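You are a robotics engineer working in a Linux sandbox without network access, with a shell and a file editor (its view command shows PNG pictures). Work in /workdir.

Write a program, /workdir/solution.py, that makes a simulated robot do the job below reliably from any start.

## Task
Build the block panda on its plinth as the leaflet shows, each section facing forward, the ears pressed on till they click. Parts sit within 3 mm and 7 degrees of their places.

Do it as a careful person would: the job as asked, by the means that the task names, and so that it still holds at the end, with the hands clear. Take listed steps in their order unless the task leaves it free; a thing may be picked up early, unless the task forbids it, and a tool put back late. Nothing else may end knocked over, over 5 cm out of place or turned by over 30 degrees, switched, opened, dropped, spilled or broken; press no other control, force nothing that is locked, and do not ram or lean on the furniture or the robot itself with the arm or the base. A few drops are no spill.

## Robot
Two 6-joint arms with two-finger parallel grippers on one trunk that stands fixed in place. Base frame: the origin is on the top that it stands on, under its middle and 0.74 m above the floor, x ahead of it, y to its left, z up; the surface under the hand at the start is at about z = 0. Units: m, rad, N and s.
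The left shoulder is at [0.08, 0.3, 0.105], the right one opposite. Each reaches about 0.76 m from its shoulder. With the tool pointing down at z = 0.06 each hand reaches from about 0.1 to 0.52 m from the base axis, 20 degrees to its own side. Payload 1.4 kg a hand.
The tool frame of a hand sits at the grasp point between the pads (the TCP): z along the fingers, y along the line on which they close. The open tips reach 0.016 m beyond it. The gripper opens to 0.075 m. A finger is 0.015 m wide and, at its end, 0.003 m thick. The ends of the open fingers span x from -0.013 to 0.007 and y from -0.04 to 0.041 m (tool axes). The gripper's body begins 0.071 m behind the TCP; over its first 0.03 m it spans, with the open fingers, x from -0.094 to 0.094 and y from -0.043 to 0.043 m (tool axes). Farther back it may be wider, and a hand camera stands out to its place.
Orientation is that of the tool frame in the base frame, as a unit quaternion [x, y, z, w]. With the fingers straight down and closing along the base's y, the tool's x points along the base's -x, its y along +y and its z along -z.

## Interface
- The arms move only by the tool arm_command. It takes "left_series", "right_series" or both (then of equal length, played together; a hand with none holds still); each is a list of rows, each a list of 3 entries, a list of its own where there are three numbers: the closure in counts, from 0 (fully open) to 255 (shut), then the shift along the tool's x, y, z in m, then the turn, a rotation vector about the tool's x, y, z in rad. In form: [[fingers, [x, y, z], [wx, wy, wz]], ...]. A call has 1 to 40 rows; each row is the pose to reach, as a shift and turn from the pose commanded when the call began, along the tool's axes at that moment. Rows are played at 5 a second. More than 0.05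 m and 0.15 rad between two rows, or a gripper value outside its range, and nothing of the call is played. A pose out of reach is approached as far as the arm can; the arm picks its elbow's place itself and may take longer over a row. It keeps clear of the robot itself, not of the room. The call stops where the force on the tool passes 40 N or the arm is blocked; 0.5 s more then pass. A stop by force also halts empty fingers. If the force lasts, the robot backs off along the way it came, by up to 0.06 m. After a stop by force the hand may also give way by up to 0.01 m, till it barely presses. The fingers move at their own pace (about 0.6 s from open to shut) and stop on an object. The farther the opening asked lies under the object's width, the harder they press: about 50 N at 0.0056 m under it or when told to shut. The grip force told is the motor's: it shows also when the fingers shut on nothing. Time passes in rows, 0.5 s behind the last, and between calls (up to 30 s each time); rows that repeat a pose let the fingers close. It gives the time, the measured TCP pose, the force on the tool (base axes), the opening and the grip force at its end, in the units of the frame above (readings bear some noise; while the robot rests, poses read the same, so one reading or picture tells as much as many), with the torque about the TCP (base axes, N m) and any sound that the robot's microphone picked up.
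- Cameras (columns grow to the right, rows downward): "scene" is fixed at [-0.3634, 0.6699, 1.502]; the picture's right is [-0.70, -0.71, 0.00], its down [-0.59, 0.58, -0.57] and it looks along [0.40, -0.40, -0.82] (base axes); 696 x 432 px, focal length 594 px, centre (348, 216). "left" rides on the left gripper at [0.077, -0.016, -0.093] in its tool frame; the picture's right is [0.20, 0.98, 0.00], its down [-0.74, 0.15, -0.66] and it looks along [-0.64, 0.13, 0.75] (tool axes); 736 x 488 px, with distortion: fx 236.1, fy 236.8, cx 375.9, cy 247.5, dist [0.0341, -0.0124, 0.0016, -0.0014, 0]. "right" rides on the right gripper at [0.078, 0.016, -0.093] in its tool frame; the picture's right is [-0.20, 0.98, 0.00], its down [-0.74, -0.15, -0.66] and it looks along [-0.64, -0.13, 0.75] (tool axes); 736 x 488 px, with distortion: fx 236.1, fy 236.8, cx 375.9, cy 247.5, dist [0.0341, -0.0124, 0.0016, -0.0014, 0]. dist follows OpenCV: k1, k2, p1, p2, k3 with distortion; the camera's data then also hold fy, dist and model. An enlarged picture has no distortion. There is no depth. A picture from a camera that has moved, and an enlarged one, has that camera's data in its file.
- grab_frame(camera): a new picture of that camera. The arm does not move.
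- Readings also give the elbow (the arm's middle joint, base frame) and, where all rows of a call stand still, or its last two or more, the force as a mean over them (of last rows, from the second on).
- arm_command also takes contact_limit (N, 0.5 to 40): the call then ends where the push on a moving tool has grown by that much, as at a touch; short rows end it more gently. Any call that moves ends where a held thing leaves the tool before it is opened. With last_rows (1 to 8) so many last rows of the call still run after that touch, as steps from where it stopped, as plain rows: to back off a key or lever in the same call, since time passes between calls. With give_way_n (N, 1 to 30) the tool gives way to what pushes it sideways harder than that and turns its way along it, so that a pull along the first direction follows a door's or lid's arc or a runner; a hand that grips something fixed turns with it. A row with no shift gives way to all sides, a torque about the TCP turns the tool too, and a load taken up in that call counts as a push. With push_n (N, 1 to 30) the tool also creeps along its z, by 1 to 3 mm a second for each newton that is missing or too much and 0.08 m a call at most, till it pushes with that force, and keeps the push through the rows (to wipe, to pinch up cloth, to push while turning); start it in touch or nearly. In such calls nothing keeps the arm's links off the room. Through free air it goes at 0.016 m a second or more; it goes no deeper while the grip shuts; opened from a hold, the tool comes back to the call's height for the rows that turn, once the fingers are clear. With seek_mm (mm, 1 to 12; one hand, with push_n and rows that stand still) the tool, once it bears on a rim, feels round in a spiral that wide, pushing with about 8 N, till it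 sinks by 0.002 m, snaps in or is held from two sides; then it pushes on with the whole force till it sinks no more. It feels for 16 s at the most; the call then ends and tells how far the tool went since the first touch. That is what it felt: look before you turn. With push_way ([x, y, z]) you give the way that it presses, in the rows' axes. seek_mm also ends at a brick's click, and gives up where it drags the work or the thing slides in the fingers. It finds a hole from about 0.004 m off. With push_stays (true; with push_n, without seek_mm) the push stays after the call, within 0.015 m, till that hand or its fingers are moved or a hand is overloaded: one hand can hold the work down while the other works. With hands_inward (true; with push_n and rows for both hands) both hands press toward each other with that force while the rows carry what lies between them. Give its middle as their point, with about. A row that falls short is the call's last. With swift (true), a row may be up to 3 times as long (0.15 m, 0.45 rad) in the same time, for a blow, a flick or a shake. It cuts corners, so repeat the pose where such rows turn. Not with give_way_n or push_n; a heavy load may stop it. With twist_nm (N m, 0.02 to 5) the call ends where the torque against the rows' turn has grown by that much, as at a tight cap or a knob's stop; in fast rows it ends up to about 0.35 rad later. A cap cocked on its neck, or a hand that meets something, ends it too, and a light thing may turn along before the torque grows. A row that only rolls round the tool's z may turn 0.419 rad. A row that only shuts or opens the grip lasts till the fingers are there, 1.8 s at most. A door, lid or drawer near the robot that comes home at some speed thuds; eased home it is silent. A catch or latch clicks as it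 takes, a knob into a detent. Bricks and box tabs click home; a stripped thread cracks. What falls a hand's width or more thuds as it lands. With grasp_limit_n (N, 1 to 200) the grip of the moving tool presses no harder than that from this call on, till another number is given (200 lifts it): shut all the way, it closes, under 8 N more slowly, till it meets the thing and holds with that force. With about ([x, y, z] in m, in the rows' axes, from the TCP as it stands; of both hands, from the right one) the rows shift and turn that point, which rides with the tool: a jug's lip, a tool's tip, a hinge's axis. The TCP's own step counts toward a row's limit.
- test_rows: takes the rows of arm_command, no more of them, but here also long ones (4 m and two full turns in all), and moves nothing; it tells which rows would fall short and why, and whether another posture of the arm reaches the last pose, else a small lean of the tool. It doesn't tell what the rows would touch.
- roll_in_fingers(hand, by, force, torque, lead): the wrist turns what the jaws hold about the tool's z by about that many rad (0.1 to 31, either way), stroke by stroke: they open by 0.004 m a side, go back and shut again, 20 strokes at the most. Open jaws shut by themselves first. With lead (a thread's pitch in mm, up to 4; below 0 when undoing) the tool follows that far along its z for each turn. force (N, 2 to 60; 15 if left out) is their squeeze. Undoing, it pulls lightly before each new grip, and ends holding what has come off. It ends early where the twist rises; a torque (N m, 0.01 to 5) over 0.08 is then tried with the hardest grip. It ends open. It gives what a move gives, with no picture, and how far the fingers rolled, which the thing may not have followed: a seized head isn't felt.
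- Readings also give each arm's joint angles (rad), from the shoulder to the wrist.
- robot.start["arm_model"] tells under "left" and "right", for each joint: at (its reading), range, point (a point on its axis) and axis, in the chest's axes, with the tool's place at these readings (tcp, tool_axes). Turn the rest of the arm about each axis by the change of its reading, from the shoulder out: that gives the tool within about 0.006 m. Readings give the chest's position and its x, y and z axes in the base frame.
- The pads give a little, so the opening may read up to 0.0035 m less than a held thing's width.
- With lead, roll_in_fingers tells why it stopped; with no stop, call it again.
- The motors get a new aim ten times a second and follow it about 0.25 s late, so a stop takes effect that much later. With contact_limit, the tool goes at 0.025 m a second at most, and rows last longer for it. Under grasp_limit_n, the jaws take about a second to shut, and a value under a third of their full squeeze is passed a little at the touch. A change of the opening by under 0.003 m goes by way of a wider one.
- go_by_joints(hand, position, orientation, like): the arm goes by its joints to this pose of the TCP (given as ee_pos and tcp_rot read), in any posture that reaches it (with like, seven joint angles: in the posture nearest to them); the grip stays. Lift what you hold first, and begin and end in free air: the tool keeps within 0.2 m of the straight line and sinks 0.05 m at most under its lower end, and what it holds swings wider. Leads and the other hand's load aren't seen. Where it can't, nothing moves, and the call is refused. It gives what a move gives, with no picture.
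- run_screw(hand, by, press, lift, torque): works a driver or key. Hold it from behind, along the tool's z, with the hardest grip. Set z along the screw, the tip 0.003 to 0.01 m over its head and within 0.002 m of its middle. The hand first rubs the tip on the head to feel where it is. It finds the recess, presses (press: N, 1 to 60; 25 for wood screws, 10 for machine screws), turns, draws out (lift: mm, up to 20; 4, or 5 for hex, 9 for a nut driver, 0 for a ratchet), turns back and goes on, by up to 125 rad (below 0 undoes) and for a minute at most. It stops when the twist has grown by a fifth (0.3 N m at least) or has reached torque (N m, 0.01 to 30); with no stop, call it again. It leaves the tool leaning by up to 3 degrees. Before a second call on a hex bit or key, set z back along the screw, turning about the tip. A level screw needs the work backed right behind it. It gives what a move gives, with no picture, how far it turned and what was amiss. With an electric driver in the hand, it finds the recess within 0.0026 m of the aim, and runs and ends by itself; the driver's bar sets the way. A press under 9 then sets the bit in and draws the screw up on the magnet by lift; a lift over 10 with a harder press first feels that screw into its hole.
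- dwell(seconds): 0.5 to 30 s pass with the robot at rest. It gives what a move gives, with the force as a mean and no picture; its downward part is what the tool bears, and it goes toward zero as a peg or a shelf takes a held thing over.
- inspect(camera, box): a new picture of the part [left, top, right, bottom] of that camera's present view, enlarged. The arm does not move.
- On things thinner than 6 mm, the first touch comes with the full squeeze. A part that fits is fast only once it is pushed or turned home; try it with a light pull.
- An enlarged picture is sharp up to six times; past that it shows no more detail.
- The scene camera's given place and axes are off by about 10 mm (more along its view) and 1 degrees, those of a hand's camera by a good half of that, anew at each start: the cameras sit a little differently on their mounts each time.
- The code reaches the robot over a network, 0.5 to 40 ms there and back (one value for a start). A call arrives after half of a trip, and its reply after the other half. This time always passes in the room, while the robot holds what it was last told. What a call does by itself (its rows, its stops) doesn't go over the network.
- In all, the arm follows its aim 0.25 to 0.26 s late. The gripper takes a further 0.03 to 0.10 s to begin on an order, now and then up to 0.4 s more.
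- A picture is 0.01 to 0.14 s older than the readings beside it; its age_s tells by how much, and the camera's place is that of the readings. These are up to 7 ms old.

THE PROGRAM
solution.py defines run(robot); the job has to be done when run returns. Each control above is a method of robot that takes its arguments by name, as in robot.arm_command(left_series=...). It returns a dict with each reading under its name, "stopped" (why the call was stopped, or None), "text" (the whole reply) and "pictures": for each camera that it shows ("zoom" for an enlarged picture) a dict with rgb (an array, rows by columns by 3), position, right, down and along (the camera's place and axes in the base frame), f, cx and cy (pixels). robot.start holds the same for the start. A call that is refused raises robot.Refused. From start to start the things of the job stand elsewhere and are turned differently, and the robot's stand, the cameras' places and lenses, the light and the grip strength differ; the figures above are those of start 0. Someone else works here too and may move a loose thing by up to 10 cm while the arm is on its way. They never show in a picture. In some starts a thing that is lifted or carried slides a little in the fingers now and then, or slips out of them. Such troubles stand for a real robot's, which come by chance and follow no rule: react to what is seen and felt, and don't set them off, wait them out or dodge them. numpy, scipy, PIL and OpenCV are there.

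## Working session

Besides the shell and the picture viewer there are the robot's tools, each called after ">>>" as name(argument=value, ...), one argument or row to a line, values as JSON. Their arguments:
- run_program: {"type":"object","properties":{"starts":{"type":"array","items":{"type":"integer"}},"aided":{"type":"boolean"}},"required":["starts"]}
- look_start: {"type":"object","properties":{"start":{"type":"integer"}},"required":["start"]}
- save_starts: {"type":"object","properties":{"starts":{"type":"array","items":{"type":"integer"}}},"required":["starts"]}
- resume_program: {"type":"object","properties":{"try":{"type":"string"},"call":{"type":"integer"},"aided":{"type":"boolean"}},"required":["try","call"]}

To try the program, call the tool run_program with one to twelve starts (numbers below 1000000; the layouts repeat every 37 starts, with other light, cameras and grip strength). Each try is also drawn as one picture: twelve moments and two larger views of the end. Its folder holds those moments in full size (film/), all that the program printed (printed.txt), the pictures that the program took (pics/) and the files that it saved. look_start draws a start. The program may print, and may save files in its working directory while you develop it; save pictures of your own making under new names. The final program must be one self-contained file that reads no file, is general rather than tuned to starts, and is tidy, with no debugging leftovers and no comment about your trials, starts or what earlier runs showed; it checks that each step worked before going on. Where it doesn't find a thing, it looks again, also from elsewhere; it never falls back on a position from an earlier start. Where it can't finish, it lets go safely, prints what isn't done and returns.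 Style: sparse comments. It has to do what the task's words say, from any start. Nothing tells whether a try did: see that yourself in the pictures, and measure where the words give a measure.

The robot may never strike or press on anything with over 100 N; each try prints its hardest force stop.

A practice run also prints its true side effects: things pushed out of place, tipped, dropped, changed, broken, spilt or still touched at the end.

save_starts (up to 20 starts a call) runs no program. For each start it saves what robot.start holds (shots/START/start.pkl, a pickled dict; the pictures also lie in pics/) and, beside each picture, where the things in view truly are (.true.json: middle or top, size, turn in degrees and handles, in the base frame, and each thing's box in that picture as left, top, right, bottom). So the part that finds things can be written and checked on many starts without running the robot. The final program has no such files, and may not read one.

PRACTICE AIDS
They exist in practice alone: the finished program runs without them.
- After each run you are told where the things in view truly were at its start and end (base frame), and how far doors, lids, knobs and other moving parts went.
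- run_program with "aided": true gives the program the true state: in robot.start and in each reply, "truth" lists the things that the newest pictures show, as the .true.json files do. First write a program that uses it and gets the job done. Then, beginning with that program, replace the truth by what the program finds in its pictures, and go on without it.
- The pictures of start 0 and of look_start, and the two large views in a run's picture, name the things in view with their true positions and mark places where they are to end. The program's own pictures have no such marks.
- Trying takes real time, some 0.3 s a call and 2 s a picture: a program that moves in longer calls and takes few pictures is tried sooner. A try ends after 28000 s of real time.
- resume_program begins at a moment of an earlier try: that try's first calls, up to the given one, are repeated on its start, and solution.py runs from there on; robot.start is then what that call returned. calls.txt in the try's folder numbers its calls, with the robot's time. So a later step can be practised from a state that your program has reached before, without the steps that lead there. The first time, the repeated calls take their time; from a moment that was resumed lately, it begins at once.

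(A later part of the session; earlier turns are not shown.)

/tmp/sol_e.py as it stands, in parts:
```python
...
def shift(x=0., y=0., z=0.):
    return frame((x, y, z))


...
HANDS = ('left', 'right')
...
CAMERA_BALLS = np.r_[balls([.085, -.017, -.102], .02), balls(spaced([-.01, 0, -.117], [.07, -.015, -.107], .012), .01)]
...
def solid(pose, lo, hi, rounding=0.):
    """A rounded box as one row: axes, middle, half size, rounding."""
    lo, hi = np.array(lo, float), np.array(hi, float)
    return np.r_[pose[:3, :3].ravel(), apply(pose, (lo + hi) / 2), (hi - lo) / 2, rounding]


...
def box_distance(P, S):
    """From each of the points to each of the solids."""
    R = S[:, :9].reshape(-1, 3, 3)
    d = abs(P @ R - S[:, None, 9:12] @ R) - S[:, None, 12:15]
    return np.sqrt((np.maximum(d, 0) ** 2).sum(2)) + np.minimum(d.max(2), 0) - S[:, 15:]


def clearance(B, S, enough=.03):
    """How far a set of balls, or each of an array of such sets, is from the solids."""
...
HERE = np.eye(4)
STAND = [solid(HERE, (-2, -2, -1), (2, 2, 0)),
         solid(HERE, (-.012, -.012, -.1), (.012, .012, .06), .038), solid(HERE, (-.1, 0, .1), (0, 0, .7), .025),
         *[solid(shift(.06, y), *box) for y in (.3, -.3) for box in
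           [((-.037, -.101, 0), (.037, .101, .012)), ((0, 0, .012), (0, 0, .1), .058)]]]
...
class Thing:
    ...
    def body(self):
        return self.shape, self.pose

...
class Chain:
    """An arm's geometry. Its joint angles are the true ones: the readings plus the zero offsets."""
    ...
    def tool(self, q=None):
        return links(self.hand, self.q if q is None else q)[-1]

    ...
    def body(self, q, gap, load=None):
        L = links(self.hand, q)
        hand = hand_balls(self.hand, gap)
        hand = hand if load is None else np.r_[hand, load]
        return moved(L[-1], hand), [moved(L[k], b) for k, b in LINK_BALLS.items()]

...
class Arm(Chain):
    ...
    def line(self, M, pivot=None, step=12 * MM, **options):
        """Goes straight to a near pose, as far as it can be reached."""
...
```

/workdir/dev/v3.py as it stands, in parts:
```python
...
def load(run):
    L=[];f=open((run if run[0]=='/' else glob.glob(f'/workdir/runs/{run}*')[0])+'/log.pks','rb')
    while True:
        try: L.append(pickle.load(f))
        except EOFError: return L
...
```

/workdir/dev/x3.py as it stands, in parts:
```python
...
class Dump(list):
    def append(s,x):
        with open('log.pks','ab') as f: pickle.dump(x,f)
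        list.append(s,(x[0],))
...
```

```bash
cd /workdir && cat > dev/p2.py <<'E'
exec(open('/workdir/dev/env.py').read())
import pickle,re
d=pickle.load(open('runs/037_start0/probe.pkl','rb'))
ch={h:Chain(h) for h in HANDS}
rows=[]
for h,q,t in d:
    if 'every row' in t: lab=0
    elif "robot's body" in t and 'no clear posture' in t and 'other arm' not in t: lab=1
    else: continue
    hand,ls=ch[h].body(q,.04)
    B=np.r_[hand,ls[0][4:],ls[1],ls[2]]
    rows.append((h,q,lab,hand,B,t))
lab=np.array([r[2] for r in rows]);print(len(rows),lab.sum())
S=np.array(STAND[1:])
np.set_printoptions(precision=3,suppress=True,linewidth=160)
for r in rows:
    c=np.array([clearance(r[4],s[None],.2) for s in S])
    if (r[2]==1 and c.min()>.003) or (r[2]==0 and c.min()<-.003):
        M=ch[r[0]].tool(r[1])
        k=c.argmin();D=box_distance(r[4][:,:3],S[k][None])[0]-r[4][:,3]
        print(r[2],r[0],M[:3,3],'z',M[:3,2],'x',M[:3,0],c,'near',r[4][D.argmin()], D.argmin()>=len(r[3]))
E
python dev/p2.py | sort; grep -n -i "body\|force" runs/034_start116/detail.txt | head -40
```

```text
0 left [ 0.008 -0.12   0.046] z [ 0.026 -0.048 -0.998] x [ 0.275  0.961 -0.039] [ 0.027 -0.048  0.157  0.066  0.062  0.028] near [0.017 0.014 0.325 0.045] True
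0 left [ 0.045 -0.017  0.125] z [-0.299 -0.358 -0.884] x [-0.95   0.029  0.31 ] [ 0.011 -0.039  0.197  0.053  0.188  0.2  ] near [-0.004  0.006  0.247  0.02 ] False
0 left [ 0.045 -0.145  0.091] z [ 0.012 -0.172 -0.985] x [ 0.674  0.729 -0.119] [ 0.077 -0.041  0.165  0.065  0.074  0.043] near [ 0.029 -0.001  0.346  0.045] True
0 left [ 0.046 -0.058  0.116] z [-0.021 -0.11  -0.994] x [ 0.668  0.738 -0.096] [ 0.015 -0.042  0.189  0.061  0.151  0.116] near [0.028 0.003 0.37  0.045] True
0 left [ 0.059 -0.105  0.17 ] z [ 0.338 -0.305 -0.891] x [-0.088  0.932 -0.352] [ 0.097 -0.05   0.184  0.062  0.16   0.127] near [ 0.019 -0.008  0.401  0.045] True
0 left [ 0.062 -0.066  0.168] z [ 0.024 -0.186 -0.982] x [-0.35   0.919 -0.182] [ 0.075 -0.016  0.188  0.061  0.184  0.142] near [0.014 0.026 0.253 0.02 ] False
0 left [ 0.091 -0.033  0.031] z [ 0.019  0.189 -0.982] x [0.79  0.599 0.131] [-0.006 -0.014  0.175  0.063  0.083  0.066] near [ 0.054 -0.013  0.307  0.045] True
0 left [ 0.095 -0.232  0.104] z [-0.141 -0.556 -0.819] x [-0.366  0.798 -0.478] [ 0.086  0.037  0.165  0.065  0.071 -0.007] near [ 0.076 -0.252  0.107  0.   ] False
0 left [ 0.134 -0.091  0.118] z [ 0.383 -0.621 -0.684] x [-0.628  0.368 -0.685] [ 0.018 -0.014  0.199  0.053  0.131  0.137] near [ 0.03  -0.008  0.134  0.02 ] False
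0 left [0.037 0.003 0.153] z [ 0.006 -0.173 -0.985] x [ 0.392  0.906 -0.157] [ 0.038 -0.051  0.198  0.056  0.2    0.186] near [ 0.019 -0.001  0.362  0.045] True
0 left [0.046 0.06  0.043] z [-0.404 -0.289 -0.868] x [-0.895 -0.072  0.44 ] [-0.003  0.024  0.084  0.051  0.2    0.2  ] near [0.039 0.034 0.037 0.   ] False
0 left [0.059 0.064 0.14 ] z [-0.111 -0.39  -0.914] x [-0.003  0.92  -0.392] [ 0.046 -0.008  0.17   0.047  0.2    0.2  ] near [0.028 0.02  0.252 0.018] False
0 left [0.081 0.037 0.078] z [ 0.35  -0.048 -0.935] x [-0.831  0.445 -0.334] [ 0.015 -0.006  0.151  0.054  0.2    0.2  ] near [0.059 0.025 0.248 0.045] True
0 left [0.084 0.033 0.147] z [ 0.103 -0.469 -0.877] x [ 0.231  0.869 -0.437] [ 0.051 -0.025  0.169  0.048  0.2    0.2  ] near [0.018 0.005 0.248 0.018] False
0 left [0.088 0.087 0.085] z [ 0.325 -0.083 -0.942] x [-0.46   0.857 -0.234] [ 0.042 -0.017  0.117  0.051  0.2    0.2  ] near [0.052 0.003 0.257 0.045] True
0 left [0.092 0.12  0.118] z [ 0.326 -0.111 -0.939] x [ 0.179  0.982 -0.054] [ 0.064 -0.028  0.11   0.049  0.2    0.2  ] near [0.021 0.036 0.28  0.045] True
0 left [0.095 0.021 0.099] z [ 0.251 -0.187 -0.95 ] x [ 0.268  0.956 -0.118] [ 0.027 -0.027  0.164  0.055  0.2    0.187] near [0.042 0.011 0.263 0.045] True
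0 right [ 0.048 -0.056  0.104] z [-0.264  0.247 -0.932] x [-0.832  0.431  0.35 ] [ 0.016 -0.013  0.2    0.2    0.119  0.048] near [ 0.012 -0.03   0.231  0.02 ] False
0 right [ 0.052 -0.075  0.118] z [-0.06   0.135 -0.989] x [ 0.051 -0.989 -0.138] [ 0.036 -0.029  0.2    0.2    0.15   0.051] near [ 0.013 -0.005  0.213  0.018] False
0 right [ 0.061 -0.029  0.119] z [-0.223  0.293 -0.93 ] x [ 0.784 -0.512 -0.35 ] [ 0.021 -0.027  0.2    0.2    0.175  0.05 ] near [ 0.013 -0.01   0.225  0.018] False
0 right [ 0.075 -0.008  0.176] z [ 0.295  0.339 -0.894] x [-0.326 -0.843 -0.427] [ 0.069 -0.024  0.2    0.2    0.198  0.053] near [0.036 0.029 0.364 0.045] True
0 right [ 0.082 -0.083  0.093] z [-0.179 -0.044 -0.983] x [-0.868  0.478  0.136] [ 0.052 -0.004  0.2    0.2    0.115  0.051] near [ 0.034 -0.022  0.202  0.02 ] False
0 right [ 0.093 -0.024  0.068] z [-0.159  0.291 -0.943] x [-0.959  0.18   0.217] [ 0.036 -0.006  0.2    0.2    0.143  0.052] near [ 0.032 -0.023  0.187  0.02 ] False
0 right [ 0.096 -0.053  0.137] z [ 0.476  0.201 -0.856] x [-0.671 -0.547 -0.501] [ 0.06  -0.028  0.2    0.2    0.171  0.05 ] near [ 0.042 -0.004  0.314  0.045] True
0 right [ 0.127 -0.017  0.115] z [ 0.411 -0.082 -0.908] x [ 0.536 -0.784  0.313] [ 0.028 -0.032  0.174  0.154  0.185  0.059] near [0.037 0.007 0.336 0.045] True
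0 right [-0.016  0.152  0.054] z [-0.27   0.553 -0.788] x [ 0.469 -0.64  -0.609] [-0.02  -0.046  0.047  0.069  0.19   0.06 ] near [0.018 0.015 0.288 0.045] True
0 right [0.032 0.052 0.106] z [-0.254  0.306 -0.917] x [-0.838  0.404  0.367] [-0.001 -0.007  0.148  0.166  0.186  0.054] near [0.019 0.003 0.146 0.002] False
0 right [0.061 0.058 0.199] z [ 0.272  0.299 -0.915] x [ 0.277 -0.935 -0.223] [ 0.09  -0.058  0.2    0.187  0.193  0.059] near [ 0.012 -0.003  0.429  0.045] True
0 right [0.063 0.13  0.175] z [ 0.112  0.366 -0.924] x [ 0.801 -0.583 -0.134] [ 0.109 -0.049  0.16   0.103  0.186  0.061] near [0.021 0.002 0.401 0.045] True
0 right [0.072 0.209 0.185] z [ 0.141  0.717 -0.683] x [-0.047 -0.684 -0.728] [ 0.092 -0.016  0.157  0.048  0.189  0.061] near [ 0.053 -0.002  0.386  0.045] True
0 right [0.082 0.042 0.087] z [ 0.204  0.292 -0.934] x [ 0.706 -0.705 -0.066] [ 0.013 -0.05   0.151  0.131  0.192  0.057] near [0.019 0.004 0.317 0.045] True
0 right [0.086 0.107 0.115] z [ 0.361  0.162 -0.918] x [ 0.57  -0.818  0.08 ] [ 0.065 -0.052  0.121  0.067  0.176  0.063] near [0.016 0.007 0.354 0.045] True
1 left [ 0.084 -0.196  0.035] z [-0.145 -0.524 -0.839] x [ 0.461  0.715 -0.526] [0.07  0.01  0.176 0.063 0.007 0.005] near [ 0.088 -0.255  0.137  0.002] False
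1 left [ 0.121 -0.218  0.029] z [-0.324 -0.633 -0.703] x [ 0.086  0.721 -0.688] [0.095 0.061 0.17  0.064 0.005 0.02 ] near [ 0.097 -0.219  0.017  0.   ] False
1 left [0.05  0.199 0.069] z [ 0.219 -0.272 -0.937] x [-0.465  0.815 -0.346] [0.101 0.083 0.04  0.003 0.2   0.2  ] near [0.068 0.238 0.149 0.018] False
1 left [0.054 0.189 0.052] z [-0.258  0.668 -0.698] x [-0.237  0.657  0.716] [0.014 0.045 0.024 0.032 0.178 0.2  ] near [0.058 0.065 0.05  0.018] False
1 left [0.069 0.176 0.03 ] z [-0.174  0.182 -0.968] x [ 0.948  0.295 -0.115] [0.045 0.022 0.007 0.028 0.2   0.2  ] near [0.066 0.2   0.019 0.   ] False
1 left [0.081 0.22  0.124] z [ 0.009 -0.352 -0.936] x [-0.306  0.89  -0.338] [0.165 0.131 0.093 0.021 0.2   0.2  ] near [0.038 0.326 0.193 0.02 ] False
1 left [0.093 0.123 0.05 ] z [ 0.398 -0.675 -0.622] x [-0.326  0.53  -0.783] [0.072 0.081 0.017 0.009 0.2   0.2  ] near [0.01  0.228 0.047 0.02 ] False
1 right [ 0.01  -0.148  0.021] z [-0.123  0.301 -0.946] x [ 0.992  0.014 -0.124] [0.072 0.083 0.2   0.2   0.024 0.024] near [ 0.015 -0.211  0.087  0.018] False
1 right [ 0.026 -0.174  0.03 ] z [-0.589 -0.191 -0.785] x [-0.546 -0.623  0.561] [0.05  0.084 0.2   0.2   0.003 0.041] near [ 0.027 -0.197  0.014  0.   ] False
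1 right [ 0.092 -0.215  0.072] z [-0.72   0.245 -0.65 ] x [-0.686 -0.109  0.719] [0.153 0.183 0.2   0.2   0.039 0.004] near [ 0.106 -0.256  0.088  0.001] False
1 right [-0.01  -0.163  0.038] z [-0.002  0.367 -0.93 ] x [-0.969 -0.229 -0.088] [0.084 0.091 0.2   0.2   0.027 0.007] near [ 0.043 -0.219  0.104  0.018] False
1 right [-0.013 -0.227  0.046] z [ 0.208 -0.172 -0.963] x [-0.926 -0.351 -0.137] [0.096 0.062 0.2   0.2   0.032 0.006] near [ 0.039 -0.239  0.109  0.002] False
1 right [-0.015 -0.216  0.026] z [-0.377 -0.392 -0.839] x [-0.728 -0.434  0.531] [0.031 0.046 0.2   0.2   0.008 0.012] near [ 0.022 -0.222  0.021  0.001] False
1 right [0.054 0.17  0.015] z [-0.01   0.281 -0.96 ] x [-1.    -0.013  0.007] [0.054 0.018 0.003 0.038 0.174 0.064] near [0.059 0.196 0.006 0.   ] False
1 right [0.064 0.168 0.055] z [-0.536  0.075 -0.841] x [-0.802 -0.357  0.479] [0.101 0.06  0.033 0.034 0.134 0.068] near [0.054 0.19  0.044 0.   ] False
551 221
184:  play r 7 {'contact_limit': 12} err [ 0.5 -0.1 10.2  0.2  0.3  0.1] F [-2. -1. -2.] gap 39.6 STOP stopped in row 5 (right hand): the force on the tool changed by as muc 
375:  play r 4 {'contact_limit': 12} err [ 2.6 -0.   5.1  0.  -0.  -0.5] F [-1.  0.  0.] gap 41.4 STOP out of reach {'right hand out of reach, approached as far as the arm can': "row 3 (row 3: the arm would meet the robot's body; short by 0.005 m and 0.0 rad)"}
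376:  play r 2 {'contact_limit': 19} err [ 2.6 -0.   5.1  0.  -0.  -0.5] F [-0.  0.  1.] gap 41.4 STOP out of reach {'right hand out of reach, approached as far as the arm can': "row 1 (row 1: the arm would meet the robot's body; short by 0.005 m and 0.0 rad)"}
460:  play r 4 {'contact_limit': 12} err [-0.5 -0.8  6.5 -0.2  0.3  0.2] F [ 0. -0.  2.] gap 41.0 STOP out of reach {'right hand out of reach, approached as far as the arm can': "row 3 (row 3: the arm would meet the robot's body; short by 0.007 m and 0.0 rad)"}
461:  play r 3 {'contact_limit': 19} err [ 0.5 -0.1  5.  -0.2  0.3  0. ] F [ 0. -2.  0.] gap 41.0 STOP out of reach {'right hand out of reach, approached as far as the arm can': "row 2 (row 2: the arm would meet the robot's body; short by 0.006 m and 0.0 rad)"}
621:  play l 6 {'contact_limit': 12} err [ 1.2 -1.5 11.5 -0.4  0.1  0. ] F [-0.  1.  1.] gap 33.2 STOP out of reach {'left hand out of reach, approached as far as the arm can': "row 4 (row 4: the arm would meet the robot's body; short by 0.005 m and 0.0 rad)"}
622:  play l 3 {'contact_limit': 19} err [ 1.2 -1.5 11.5 -0.4  0.1  0. ] F [1. 1. 1.] gap 33.2 STOP out of reach {'left hand out of reach, approached as far as the arm can': "row 1 (row 1: the arm would meet the robot's body; short by 0.005 m and 0.0 rad)"}
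802:  play r 8 {'contact_limit': 12} err [ 0.3 -1.2 32.7  0.8 -0.1 -0.2] F [0. 6. 2.] gap 32.8 STOP out of reach {'right hand out of reach, approached as far as the arm can': "row 2 (row 2: the arm would meet the robot's body; short by 0.007 m and 0.0 rad)"}
803:  play r 7 {'contact_limit': 19} err [ 0.3 -1.4 31.8  0.8 -0.1 -0.2] F [1. 5. 0.] gap 32.8 STOP out of reach {'right hand out of reach, approached as far as the arm can': "row 1 (row 1: the arm would meet the robot's body; short by 0.005 m and 0.0 rad)"}
892:  play r 4 {'contact_limit': 12} err [ 0.8 -0.4  5.8 -0.3 -0.   0.1] F [-1. -0.  0.] gap 41.0 STOP out of reach {'right hand out of reach, approached as far as the arm can': "row 3 (row 3: the arm would meet the robot's body; short by 0.005 m and 0.0 rad)"}
893:  play r 2 {'contact_limit': 19} err [ 0.8 -0.4  5.8 -0.3 -0.   0.1] F [ 0. -1.  0.] gap 41.0 STOP out of reach {'right hand out of reach, approached as far as the arm can': "row 1 (row 1: the arm would meet the robot's body; short by 0.006 m and 0.0 rad)"}
1059:  play l 6 {'contact_limit': 12} err [-0.6 -0.4  5.5 -0.1  0.   0. ] F [-0. -1.  1.] gap 33.2 STOP out of reach {'left hand out of reach, approached as far as the arm can': "row 5 (row 5: the arm would meet the robot's body; short by 0.005 m and 0.0 rad)"}
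1062:  play l 4  err [-0.9 -0.3 -8.3  0.4  0.4  0.5] F [-1. -1. -3.] gap 23.4 STOP stopped in row 4 (left hand): the force on the tool passed its limit a 
1066:  play l 15  err [-17.7  73.    2.5   0.9  -5.5 -39. ] F [ 0. -1.  2.] gap 23.6 STOP stopped in row 3 (left hand): the force on the tool passed its limit a 
1075:  play l 7 {'contact_limit': 12} err [-2.   1.4  6.5  0.3  0.4 -0.2] F [-1.  1. -0.] gap 23.2 STOP stopped in row 6 (left hand): the force on the tool changed by as much 
1235:  play r 7 {'contact_limit': 12} err [-0.6  0.4  4.3 -0.4  0.1 -0.1] F [-1.  0.  1.] gap 23.6 STOP stopped in row 7 (right hand): the force on the tool changed by as muc 
1425:  play r 7 {'contact_limit': 12} err [ 0.7 -1.   4.3 -0.3 -0.1  0.1] F [ 1. -0.  2.] gap 47.2 STOP stopped in row 7 (right hand): the force on the tool changed by as muc 
```

```bash
cd /workdir && cat >> dev/p2.py <<'E'
c=np.array([clearance(r[4],S,.1) for r in rows])
ims=[]
for z0,z1 in [(0,.02),(.02,.04),(.04,.06),(.06,.08),(.08,.10),(.10,.12),(.12,.15),(.15,.2),(.2,.26)]:
    im=np.full((400,560,3),255,np.uint8)
    def px(P): return np.c_[abs(P[:,1])*1600,400-(P[:,0]+.06)*1600].astype(int)
    for v in np.arange(0,.35,.05): cv2.line(im,(int(v*1600),0),(int(v*1600),400),(200,200,200));cv2.putText(im,'%.2f'%v,(int(v*1600),395),0,.4,(0,0,0))
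    for v in np.arange(-.05,.2,.05): cv2.line(im,(0,int(400-(v+.06)*1600)),(560,int(400-(v+.06)*1600)),(200,200,200));cv2.putText(im,'%.2f'%v,(0,int(400-(v+.06)*1600)),0,.4,(0,0,0))
    for want,col in ((0,(120,220,120)),(1,(0,0,255))):
      for r,cc in zip(rows,c):
        if r[2]==want and (want==0 or cc>.012):
            P=r[3];k=(P[:,2]>z0)&(P[:,2]<z1)
            for p,rad in zip(px(P[k]),P[k,3]): cv2.circle(im,tuple(map(int,p)),max(1,int(rad*1600*(want==0))),col,-1)
    cv2.putText(im,str((z0,z1)),(300,20),0,.6,(0,0,0));ims.append(im)
cv2.imwrite('m.png',np.vstack([np.hstack(ims[i:i+3]) for i in (0,3,6)]))
E
python dev/p2.py >/dev/null; sed -n 1040,1080p runs/034_start116/detail.txt | cut -c1-330
```

```text
  reach r True
  reach r False
  reach r False
  reach r True
  reach r True
  reach r True
  reach r False
  reach l True
  reach r True
  reach l True
  reach r True
  reach r True
PLAN 47.4s ('arm', 'left', False, 0, 24, 'tilt', 5, 6)
  play r 15  err [-4.  -2.7  3.3 -0.6  0.4 -0.1] F [ 1. -2.  0.] gap 75.0  
travel 3.1s right [ 0.31 -0.59  0.26] [-4.  -2.7  3.3 -0.6  0.4 -0.1]
  play l 23  err [ 3.   2.7 -1.2  0.5  0.1 -0.3] F [ 1. -1.  1.] gap 33.2  
travel 7.5s left [0.11 0.18 0.09] [ 3.   2.7 -1.2  0.5  0.1 -0.3]
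  refit 150 0.3s arm [1.04 0.92 0.49] [ 3.  -1.6 -1.9  0.3 -0.1 -0.4]
  play l 2 {'contact_limit': 20} err [ 0.1 -0.2  0.1  0.2  0.2  0. ] F [ 1. -1.  1.] gap 33.2  
  play l 6 {'contact_limit': 12} err [-0.6 -0.4  5.5 -0.1  0.   0. ] F [-0. -1.  1.] gap 33.2 STOP out of reach {'left hand out of reach, approached as far as the arm can': "row 5 (row 5: the arm would meet the robot's body; short by 0.005 m and 0.0 rad)"}
  play l 2 {'contact_limit': 19} err [-0.2 -1.1  0.7 -0.2 -0.   0. ] F [1. 1. 1.] gap 33.2  
  play l 3  err [-0.2  0.4 -0.7  0.   0.1 -0.2] F [-0.  0.  0.] gap 23.4  
  play l 4  err [-0.9 -0.3 -8.3  0.4  0.4  0.5] F [-1. -1. -3.] gap 23.4 STOP stopped in row 4 (left hand): the force on the tool passed its limit a 
  refit 151 0.4s arm [0.93 0.9  0.49] [ 5.8 -0.3 -1.6 -1.5 -7.   0.1]
  refit 152 0.9s arm [0.93 0.9  0.5 ] [ 5.8 -0.3 -1.7 -1.5 -7.   0. ]
 grip [-5.43  0.72  2.82  0.29 -7.07 -0.18]
  play l 15  err [-17.7  73.    2.5   0.9  -5.5 -39. ] F [ 0. -1.  2.] gap 23.6 STOP stopped in row 3 (left hand): the force on the tool passed its limit a 
TROUBLE the left arm was stopped on its way
  play l 4  err [-0.4  0.7 -0.7  0.2  0.1  0. ] F [-0. -1.  1.] gap 23.6  
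  reach l True
  play l 14  err [ 2.6  0.5  0.   0.2 -0.4  0.1] F [-0. -1.  1.] gap 23.2  
travel 6.4s left [0.13 0.09 0.08] [ 2.6  0.5  0.   0.2 -0.4  0.1]
  refit 153 0.7s arm [0.96 0.91 0.38] [ 1.9 -3.5 -4.5 -3.9 -2.4 -0.1]
  refit 154 1.0s arm [0.96 0.92 0.44] [ 2.1 -3.8 -5.7 -3.9 -2.5 -0.3]
  play l 3 {'contact_limit': 20} err [-0.7 -0.2 -0.3 -0.3  0.  -0.1] F [-1.  1. -1.] gap 23.2  
  play l 7 {'contact_limit': 12} err [-2.   1.4  6.5  0.3  0.4 -0.2] F [-1.  1. -0.] gap 23.2 STOP stopped in row 6 (left hand): the force on the tool changed by as much 
  play l 3  err [-0.4 -0.2 -0.8  0.2  0.1 -0.1] F [-1.  1. -1.] gap 34.2  
  play l 4  err [-0.  -0.2 -0.3 -0.2 -0.1  0.1] F [ 1.  0. -1.] gap 34.2  
  refit 155 0.3s arm [1.06 0.9  0.5 ] [-0.2  1.   0.8  0.4  0.6 -0.2]
  play l 13  err [ 0.5  1.3  1.1 -0.1 -0.2  0.4] F [-4.  5. -4.] gap 75.0  
travel 3.4s left [ 0.29 -0.11  0.17] [ 0.5  1.3  1.1 -0.1 -0.2  0.4]
```

View /workdir/m.png

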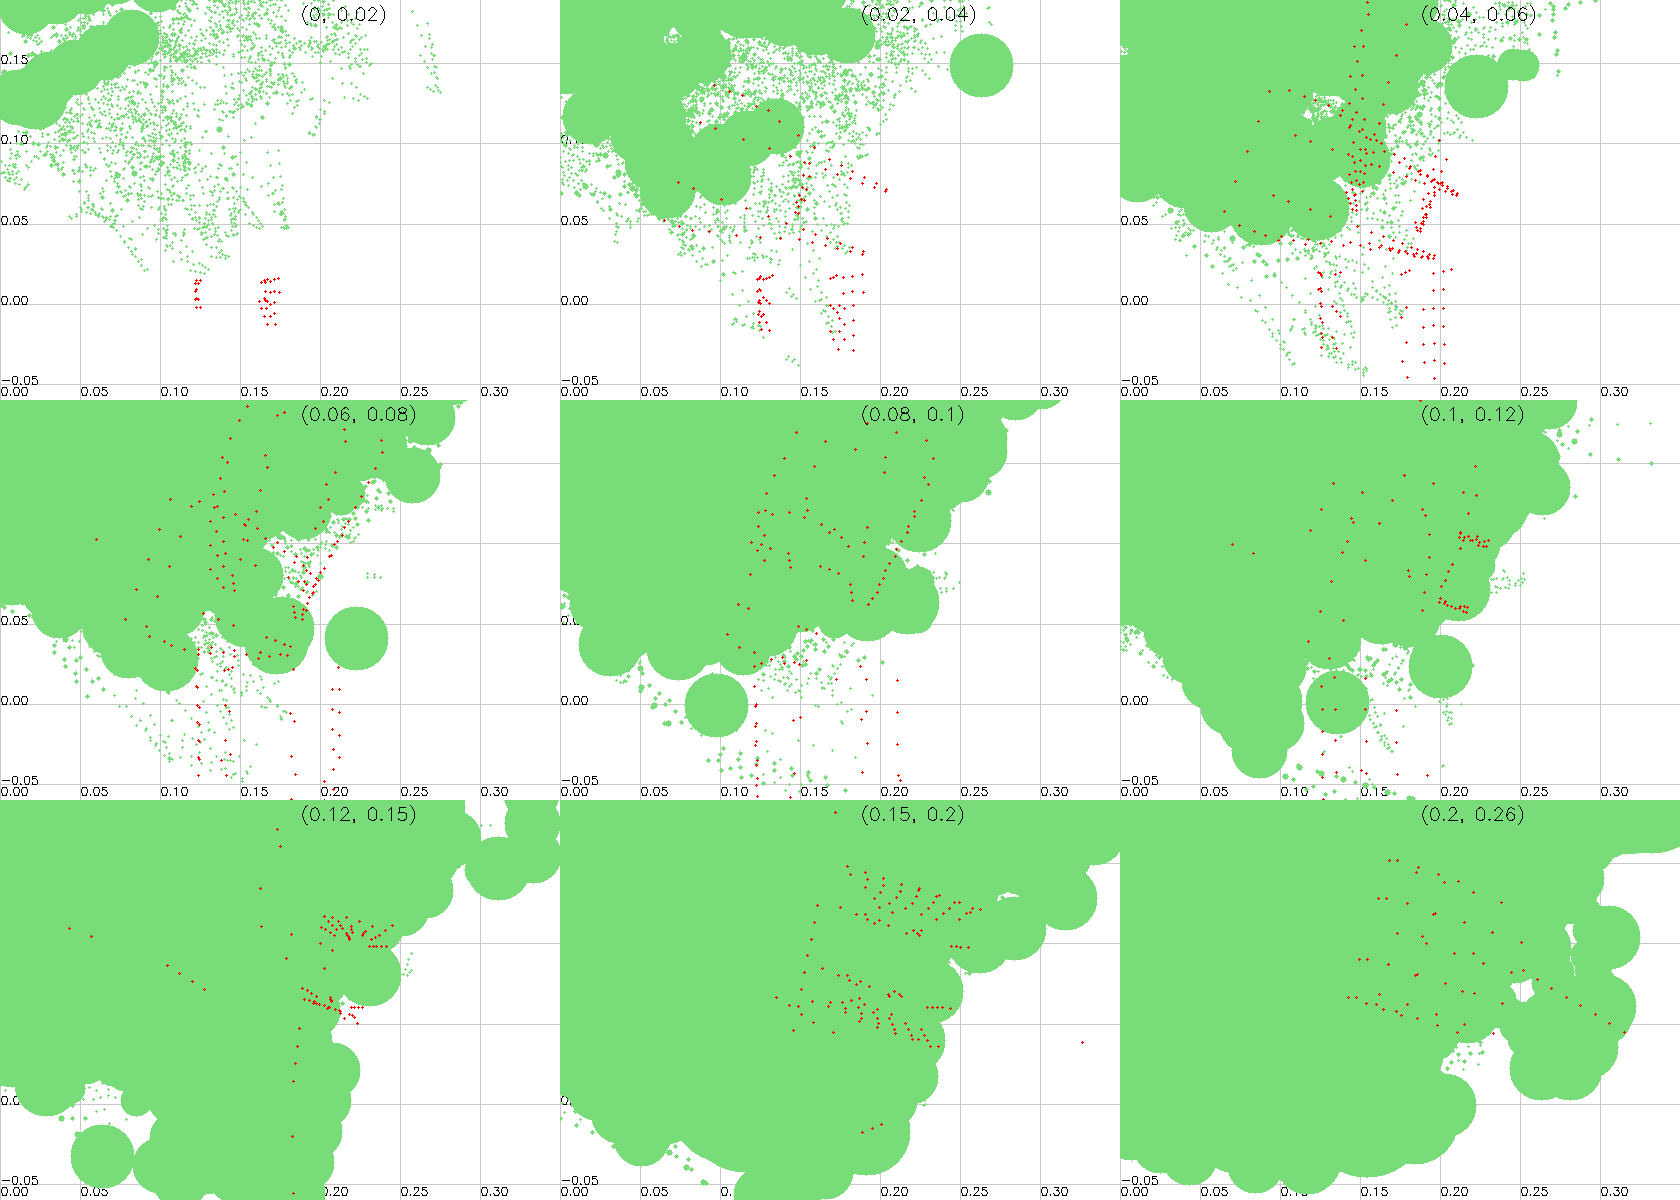

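```bash
cd /workdir && ls runs/036_start116 | head -20; grep -n -B8 -A6 "passed its limit" runs/036_start116/detail.txt | grep -v reach | cut -c1-260 | head -80; sed -n 95,215p src/i_job.py
```

```text
calls.txt
detail.txt
film
film.png
log.pks
pics
printed.txt
solution.py
state231.pkl
state245.pkl
state279.pkl
state368.pkl
state393.pkl
156-travel 3.5s right [0.1  0.17 0.09] [-3.3  1.8  0.3  0.1  0.3  0.3]
157-  refit 15 0.2s arm [1.04 0.96 0.48] [-0.  -0.8 -1.4  0.  -0.2 -0.4]
158-  play r 2 {'contact_limit': 20} err [-0.2  1.2  1.4 -0.2  0.1 -0. ] F [1. 0. 2.] gap 41.0  
161-  play r 3  err [-0.  -0.4 -0.2 -0.1  0.  -0. ] F [-0.  0. -0.] gap 31.0  
162-  play r 4  err [ 0.7 -0.  -9.8 -0.5 -0.1 -0.1] F [  0.   1. -17.] gap 31.0  
163-  play r 2 {'contact_limit': 20} err [ 0.4  0.1 -7.4 -0.8 -0.  -0.1] F [ -1.   9. -28.] gap 31.0  
164:  play r 2 {'contact_limit': 20} err [-0.6 -0.8 -8.5 -1.2  0.2  0. ] F [-1.  5. -5.] gap 31.2 STOP stopped in row 2 (right hand): the force on the tool passed its limit  
165-  refit 16 0.3s arm [0.98 0.97 0.51] [ 3.3  0.2 -0.9 -0.6 -2.9 -0.1]
166-  refit 17 1.0s arm [0.98 0.97 0.51] [ 3.3  0.2 -0.9 -0.6 -2.9 -0.1]
167- grip [ 1.47 -3.25  4.13  2.47  0.06 -1.57]
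168-  play r 24  err [ 0.2  1.8  3.3  0.5 -0.4  0.1] F [-3. -0. -2.] gap 31.2  
169-travel 10.4s right [ 0.4  -0.18  0.11] [ 0.2  1.8  3.3  0.5 -0.4  0.1]
170-  refit 18 0.7s plinth [0.82 0.79 0.41] [-0.5  0.4  0.1  0.  -0.8 -0.2]
            raise Trouble(f'the {self.load.thing.kind} has slipped out of the fingers')

    def hover(self, arm, tool, tolerance, tries=3, pivot=None):
        """Goes to a near pose in free air, and makes up for what the soft joints fall short."""
        for _ in range(tries):
            stopped = arm.line(tool, pivot, contact_limit=20)
            self.check_hold()
            left = offset(arm.tool(), tool)
            if stopped and norm(left[:3]) > 6 * MM:
                raise Trouble(f'the {arm.hand} hand was stopped')
            if stopped or norm(left[:2]) < tolerance:
                break

    def lower(self, arm, tool, tolerance, step=6 * MM, pivot=None):
        """Goes down to a pose, and gives the nudge that is left. Friction can feel like a touch, so only a second
        one ends it. What the hand falls short builds up as strain, which is eased off if the way is blocked."""
        stops = strain = 0
        for _ in range(3):
            stopped = arm.line(tool, pivot, step, contact_limit=TOUCH + 7 * stops)
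            self.check_hold()
            left = offset(tool, arm.tool())
            stops, strain = stops + bool(stopped), 0 if stopped else strain + left[2]
            blocked = stops > 1 or strain > 7 * MM and left[2] > 4 * MM
            if blocked or arm.clicked or abs(left[2]) < tolerance and norm(left[:2]) < 1.4 * tolerance:
                break
        if min(strain, left[2]) > 4 * MM:
            arm.line(shift(z=strain - 2.5 * MM) @ arm.tool())
        return left[:3]

    def rise(self, arm, height):
        goal = shift(z=height) @ arm.tool() if self.load else above(arm.tool(), height)
        for limit in ({}, {'contact_limit': 20}, {'contact_limit': 20}):
            stopped = arm.line(goal, **limit)
            self.check_hold()
            if stopped or goal[2, 3] - arm.tool()[2, 3] < 3 * MM + height / 8:
                break

    def see_load(self, *doubt):
        """Looks how the part lies in the fingers."""
        body = self.load.thing.shape, self.load.pose()
        view = self.close_view(self.load.arm, body, [body])
        return self.load.fit(view, self.sight.neighbours(view), *doubt)

    def locate(self, arm, thing):
        """Finds a loose part as this hand sees it from close by."""
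        view = self.close_view(arm, thing.body())
        others = self.sight.neighbours(view, [thing])
        rigid = Rigid(thing.pose, [(thing.shape, HERE)], spread([6, 6, 4], [2, 2, 6]))
        m = refit(view, rigid, others, level_starts(6 * MM))
        if m.edges < .18 or m.colour < .6:
            self.sight.forget(thing)
            raise Moved(f'the {thing.kind} is not where it was')
        thing.pose = rigid.pose

    def approach(self, plan):
        """Brings the open hand over the part, and makes sure that all lies as it did."""
        thing, arm = plan.thing, plan.arm
        tool = thing.pose @ plan.hold['pose']
        arm.open_to(plan.hold['width'] + 2 * plan.care.play)
        self.sight.travel(arm, arm.solve(above(tool, rise_above(thing.shape, thing.pose, tool)))[0])
        before = {t: t.pose for t in self.room.things}
        self.sight.scan(arm)
        if thing in self.room.things:
            self.locate(arm, thing)
        if set(before) != set(self.room.things) or any(apart(t.pose, pose) > 12 * MM for t, pose in before.items()):
            raise Moved('a part has been moved')

    def take(self, plan):
        self.approach(plan)
        thing, arm, width = plan.thing, plan.arm, plan.hold['width']
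        arm.clicked = False
        tool = thing.pose @ plan.hold['pose']
        self.hover(arm, above(tool, rise_above(thing.shape, thing.pose, tool) - 9 * MM), .4 * plan.care.play)
        if norm(self.lower(arm, tool, 1.5 * MM)) > 4.5 * MM:
            raise Trouble(f'the fingers do not get round the {thing.kind}')
        origin = arm.tool()
        arm.set_fingers(0)
        if not width - 9 * MM - 14 * MM * plan.care.askew < arm.gap < width + 6 * MM:
            arm.set_fingers(width + 2 * plan.care.play)
            raise Trouble(f'the {thing.kind} is not between the fingers')
        self.load = load = Load(arm, thing, origin, plan.care.play)
        self.room.things.remove(thing)
        self.room.held.append(thing)
        self.rise(arm, 30 * MM)
        load.grip = load.squared()
        if self.see_load(3, 4, 5 if plan.care.askew else .6).edges < .1:
            self.put_back()
            raise Trouble(f'the {thing.kind} does not lie in the fingers as it should')

    def carry(self, pose):
        """Takes the part to that pose in free air."""
        load = self.load
        q = load.arm.solve(load.tool_for(pose))[0]
        if q is None:
            raise Trouble(f'the {load.arm.hand} arm does not reach with the {load.thing.kind}')
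        try:
            self.sight.travel(load.arm, q, load.balls())
        finally:
            self.check_hold()

    def see_offer(self, taker, doubt):
        """Finds the part, with the fingers that hold it, as the other hand sees it."""
        load = self.load
        thing, hand = load.thing, [(shape, inv(load.grip) @ M) for shape, M in fingers(load.arm.gap)]
        view = self.close_view(taker, thing.body())
        rigid = Rigid(thing.pose, [(thing.shape, HERE)] + hand, spread(doubt, doubt / 3))
        starts = [np.r_[view.pose[:3, :3] @ d[:3], 0, 0, 0] for d in level_starts(doubt * MM)]
        refit(view, rigid, [], starts)
        if match(view.scaled(.5), rigid.placed()[:1], rigid.placed()[1:]).edges < .1:
            raise Trouble(f'the {taker.hand} hand does not find the {thing.kind} in the other')
        thing.pose = rigid.pose

    def hand_over(self, plan):
        """Passes the part in the air to the other hand."""
        self.carry(plan.goal)
        self.see_load()
        thing, giver, taker, hold = plan.thing, plan.arm, plan.sequel.arm, plan.sequel.hold
        thing.pose, gap = self.load.pose(), hold['width'] + 2 * PASSING_PLAY
        q = taker.solve(thing.pose @ hold['pose'] @ STANDOFF)[0]
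        if q is None:
            raise Trouble(f'the {taker.hand} arm does not reach the other')
```

```bash
cd /workdir && cat > dev/p3.py <<'E'
exec(open('/workdir/dev/p2.py').read().split("S=np.array(STAND")[0])
core=np.array([STAND[1],STAND[4],STAND[6],solid(HERE,(-.1,0,.1),(-.03,0,.7),.025)])
c0=np.array([clearance(r[3][:-len(CAMERA_BALLS)],core,.1) for r in rows])
keep=(c0>.004)|(lab==0)
res=[]
for hx,hy,hz in itertools.product([.037,.042,.047,.052],[.101,.106,.111],[.012,.03,.04,.05,.06,.07,.08]):
    S=np.array([solid(shift(.06,y),(-hx,-hy,0),(hx,hy,hz)) for y in (.3,-.3)])
    c=np.array([clearance(r[3][:-len(CAMERA_BALLS)],S,.1) for r in rows])
    res.append((((c<0)&(lab==0)).sum(),((c<.003)&(lab==1)&keep).sum(),hx,hy,hz))
for r in res: 
    if r[2] in(.037,.047) and r[3] in (.101,.111): print(r)
print(((lab==1)&keep).sum())
E
python dev/p3.py; grep -n "STAND" src/*.py; sed -n 1,140p src/h_sight.py
```

```text
551 221
(np.int64(0), np.int64(10), 0.037, 0.101, 0.012)
(np.int64(0), np.int64(18), 0.037, 0.101, 0.03)
(np.int64(0), np.int64(20), 0.037, 0.101, 0.04)
(np.int64(0), np.int64(23), 0.037, 0.101, 0.05)
(np.int64(1), np.int64(28), 0.037, 0.101, 0.06)
(np.int64(2), np.int64(30), 0.037, 0.101, 0.07)
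(np.int64(8), np.int64(31), 0.037, 0.101, 0.08)
(np.int64(0), np.int64(13), 0.037, 0.111, 0.012)
(np.int64(1), np.int64(19), 0.037, 0.111, 0.03)
(np.int64(1), np.int64(21), 0.037, 0.111, 0.04)
(np.int64(2), np.int64(26), 0.037, 0.111, 0.05)
(np.int64(3), np.int64(29), 0.037, 0.111, 0.06)
(np.int64(5), np.int64(31), 0.037, 0.111, 0.07)
(np.int64(12), np.int64(31), 0.037, 0.111, 0.08)
(np.int64(0), np.int64(10), 0.047, 0.101, 0.012)
(np.int64(1), np.int64(18), 0.047, 0.101, 0.03)
(np.int64(1), np.int64(20), 0.047, 0.101, 0.04)
(np.int64(2), np.int64(24), 0.047, 0.101, 0.05)
(np.int64(4), np.int64(30), 0.047, 0.101, 0.06)
(np.int64(6), np.int64(30), 0.047, 0.101, 0.07)
(np.int64(12), np.int64(31), 0.047, 0.101, 0.08)
(np.int64(1), np.int64(13), 0.047, 0.111, 0.012)
(np.int64(2), np.int64(19), 0.047, 0.111, 0.03)
(np.int64(3), np.int64(22), 0.047, 0.111, 0.04)
(np.int64(4), np.int64(27), 0.047, 0.111, 0.05)
(np.int64(7), np.int64(30), 0.047, 0.111, 0.06)
(np.int64(10), np.int64(32), 0.047, 0.111, 0.07)
(np.int64(16), np.int64(34), 0.047, 0.111, 0.08)
60
src/e_room.py:79:STAND = [solid(HERE, (-2, -2, -1), (2, 2, 0)),
src/e_room.py:170:        out = STAND + list(extra)
src/f_plan.py:7:STANDOFF, PASSING_PLAY = shift(z=-55 * MM), 8 * MM
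src/f_plan.py:177:            to_stand = clearance(moved(M, hand_balls(arm.hand, .06)[::5]), np.array(STAND[1:]), .06)
src/f_plan.py:234:        S = self.room.obstacles([thing], [*avoid, *widened(STAND[1:], .035)])
src/f_plan.py:278:        ends = [(arm, joints_for(arm.hand, poses @ G @ back)) for arm, G in hands for back in (HERE, STANDOFF)]
src/g_arm.py:54:            return np.inf if q is None else self.clear(q, WIDEST, np.array(STAND[1:]))
src/h_sight.py:164:        S = STAND[1:] + arm.other.outline() + arm.outline()[:2]
src/i_job.py:213:        q = taker.solve(thing.pose @ hold['pose'] @ STANDOFF)[0]
src/i_job.py:230:            taker.line(taker.tool() @ STANDOFF)
src/i_job.py:235:        giver.line(giver.tool() @ STANDOFF)
# ---------------------------------------------------------------- finding things

KIT = collections.Counter(s.kind for s in STEPS)
KINDS_OF = {WHITE: ('hip', 'belly', 'snout', 'eyes', 'head'), BLACK: ('arm', 'leg', 'foot', 'shoulder', 'ear'),
            RED: ('scarf',), BROWN: ('plinth',)}
LEANING = [turn(axis, angle * DEG) for axis in (0, 1) for angle in (-18, 18)]
SLANTED = [frame(R=rot(swing(unit(v), UP))) for v in itertools.product((-1, 0, 1), repeat=3) if v[2] and any(v[:2])]
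PIXEL = .35 * MM
SURE = 900
MOST_BUMPS = 5
CELLS = GRID[2::4, 2::4].reshape(-1, 3)
Guess = collections.namedtuple('Guess', 'score kind rigid match')


def around(point, radius):
    return point + radius * AROUND


def slid(view, gain, shape, pose, reach):
    """The score and pose of the part where it fits best, moved level by so much at most."""
    middle = apply(pose, shape.middle)
    pixels = reach * view.K[0, 0] / norm(middle - view.pose[:3, 3])
    score, uv = slide(view, gain, [(shape, pose)], int(pixels) + 1)
    return score, frame(view.on_level(view.project(middle) + uv, middle[2]) - middle) @ pose


def alike(a, b):
    """Whether two guesses mean the same."""
    D = inv(a.rigid.pose) @ b.rigid.pose
    ways = [D, D @ HALF_TURN] if a.kind in SYMMETRIC else [D]
    return a.kind == b.kind and any(norm(rotvec(W)) < 25 * DEG for W in ways)


def guesses(view, point, reach, kinds, ways, level, others, belief):
    """What lies at that point and how, the likeliest first."""
    small = view.scaled(.25)
    gain, trials = gains(small, others), []
    for kind, way in [(kind, way) for kind in kinds for way in ways(SHAPES[kind])]:
        shape = SHAPES[kind]
        rest = shift(z=level) @ lying(shape, way)
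        spot = view.on_level(view.project(point), apply(rest, shape.middle)[2]) * [1, 1, 0]
        yaws = np.arange(0, 180 if kind in SYMMETRIC else 360, 12) * DEG
        ring = [slid(small, gain, shape, frame(spot) @ turn(2, yaw) @ rest, reach) for yaw in yaws]
        trials += [(score, kind, pose) for k, (score, pose) in enumerate(ring)
                   if score > 0 and score >= max(ring[(k + n) % len(ring)][0] for n in (-2, -1, 1, 2))]
    trials.sort(key=lambda t: -t[0])
    out = []
    for score, kind, pose in trials[:10]:
        if score > .8 * trials[0][0]:
            rigid = Rigid(pose, [(SHAPES[kind], HERE)], belief)
            align(view, [rigid], others, COARSE + MIDDLE)
            m = match(view.scaled(.5), rigid.placed(), others)
            out.append(Guess(m.gain - m.misfit, kind, rigid, m))
    return sorted(out, key=lambda g: -g.score)


def outline_fit(frames, poses, inside, outside, evidence):
    """The pose at which the evidence is high at the points inside and low at those outside."""
    points, score = apply(poses, np.r_[inside, outside]), 0
    signs = np.r_[np.ones(len(inside)) / len(inside), -np.ones(len(outside)) / len(outside)]
    for view in frames:
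        field = cv2.copyMakeBorder(evidence(classify(view.rgb)) * view.valid, 1, 1, 1, 1, cv2.BORDER_CONSTANT)
        u, v = np.moveaxis(np.clip(view.project(points) + 1.5, 0, np.add(view.size, 1)).astype(int), -1, 0)
        score = score + field[v, u] @ signs
    return poses[np.argmax(score)]


def viewpoints(arm, targets, rng):
    """Postures in which the camera looks down on one of the targets, with the hand well above the table."""
    n = 6000
    targets = rng.choice(targets, n)
    rays = rng.uniform([-.7, -.62, 1], [.7, -.45, 1], (n, 3))
    spots = apply(arm.mount, rays * (rng.uniform(.2, .36, n) / norm(rays))[:, None])
    M = np.tile(HERE, (n, 1, 1))
    angles = rng.uniform([-np.pi, -.75, -.5], [np.pi, .45, .5], (n, 3))
    M[:, :3, :3] = Rotation.from_euler('ZYX', angles).as_matrix() @ DOWN[:3, :3]
    M[:, :3, 3] = targets - (M[:, :3, :3] @ spots[..., None])[..., 0]
    Q = joints_for(arm.hand, M)
    return Q[(arm.slack(Q) > 10 * DEG) & (M[:, 2, 3] > HEADROOM + 5 * MM) & (M[:, 0, 3] > -.03)][:300]


class Sight:
    """Looks around with the hand cameras and keeps the room up to date."""

    def __init__(self, room, arms, planner):
        self.room, self.arms, self.planner = room, arms, planner
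        self.sightings, self.frames, self.puzzles, self.learning = [], [], [], True
        self.wanted, self.breadth = np.ones(len(CELLS)), .56

    def in_zone(self, points):
        """Whether the points lie over the part of the table that is searched."""
        x, y = np.moveaxis(points[..., :2] - ([.345, .05] if self.room.mat is None else self.room.mat[:2, 3]), -1, 0)
        return (points[..., 0] > -.075) & (x < MAT_TO_WALL - .025) & (abs(y) < self.breadth)

    def travel(self, arm, goal, load=None, alone=True):
        """Takes the arm there; as a rule the other arm first goes to its rest."""
        if alone:
            self.park(arm.other)
        if arm.bumps >= MOST_BUMPS:
            raise Trouble(f'the {arm.hand} arm keeps meeting something unseen')
        for _ in range(3):
            points = self.planner.route(arm, goal, max(arm.gap, arm.opening()), load)
            if points is None:
                raise Trouble(f'the {arm.hand} arm finds no free way')
            stopped = arm.play(arm.eased(points))
            if stopped not in (None, OUT_OF_REACH):
                arm.bumps += SLIPPED not in stopped
                break
            if apart(arm.tool(), arm.tool(goal)) < 18 * MM:
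                return
        raise Trouble(f'the {arm.hand} arm was stopped on its way')

    def park(self, arm):
        if not arm.resting():
            self.travel(arm, arm.rest, alone=False)

    def quality(self, arm, Q, points):
        """How well each of the points shows from each of these postures; and the directions to the camera."""
        cameras = np.array([arm.tool(q) @ arm.mount for q in Q], np.float32)
        back = cameras[:, None, :3, 3] - np.float32(points)
        X = -back @ cameras[:, :3, :3]
        distance = norm(X)
        x, y = (X[..., k] / np.maximum(X[..., 2], 1e-3) for k in (0, 1))
        inside = (abs(x) < 1.1) & (y > -.92) & (y < -.26)
        back /= distance[..., None]
        return inside * np.clip((.45 - distance) / .15, 0, 1) * np.clip((back[..., 2] - .5) / .15, 0, 1), back

    def visit(self, targets, worth, arms=None, points=()):
        """Goes to the viewpoint of most worth that is free and has these points in open view; tells which arm went."""
        options = []
        for arm in arms or self.arms:
            Q = viewpoints(arm, targets, self.planner.rng)
            if len(Q):
                way = norm(Q - arm.q)
                value = worth(arm, Q) * (way > .5) / (1 + .05 * way + .25 * (not arm.other.resting()))
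                options += [(v, arm, q) for v, q in zip(value, Q) if v > 0]
        S = self.room.obstacles()

        def free(arm, q):
            eye = (arm.tool(q) @ arm.mount)[:3, 3]
```

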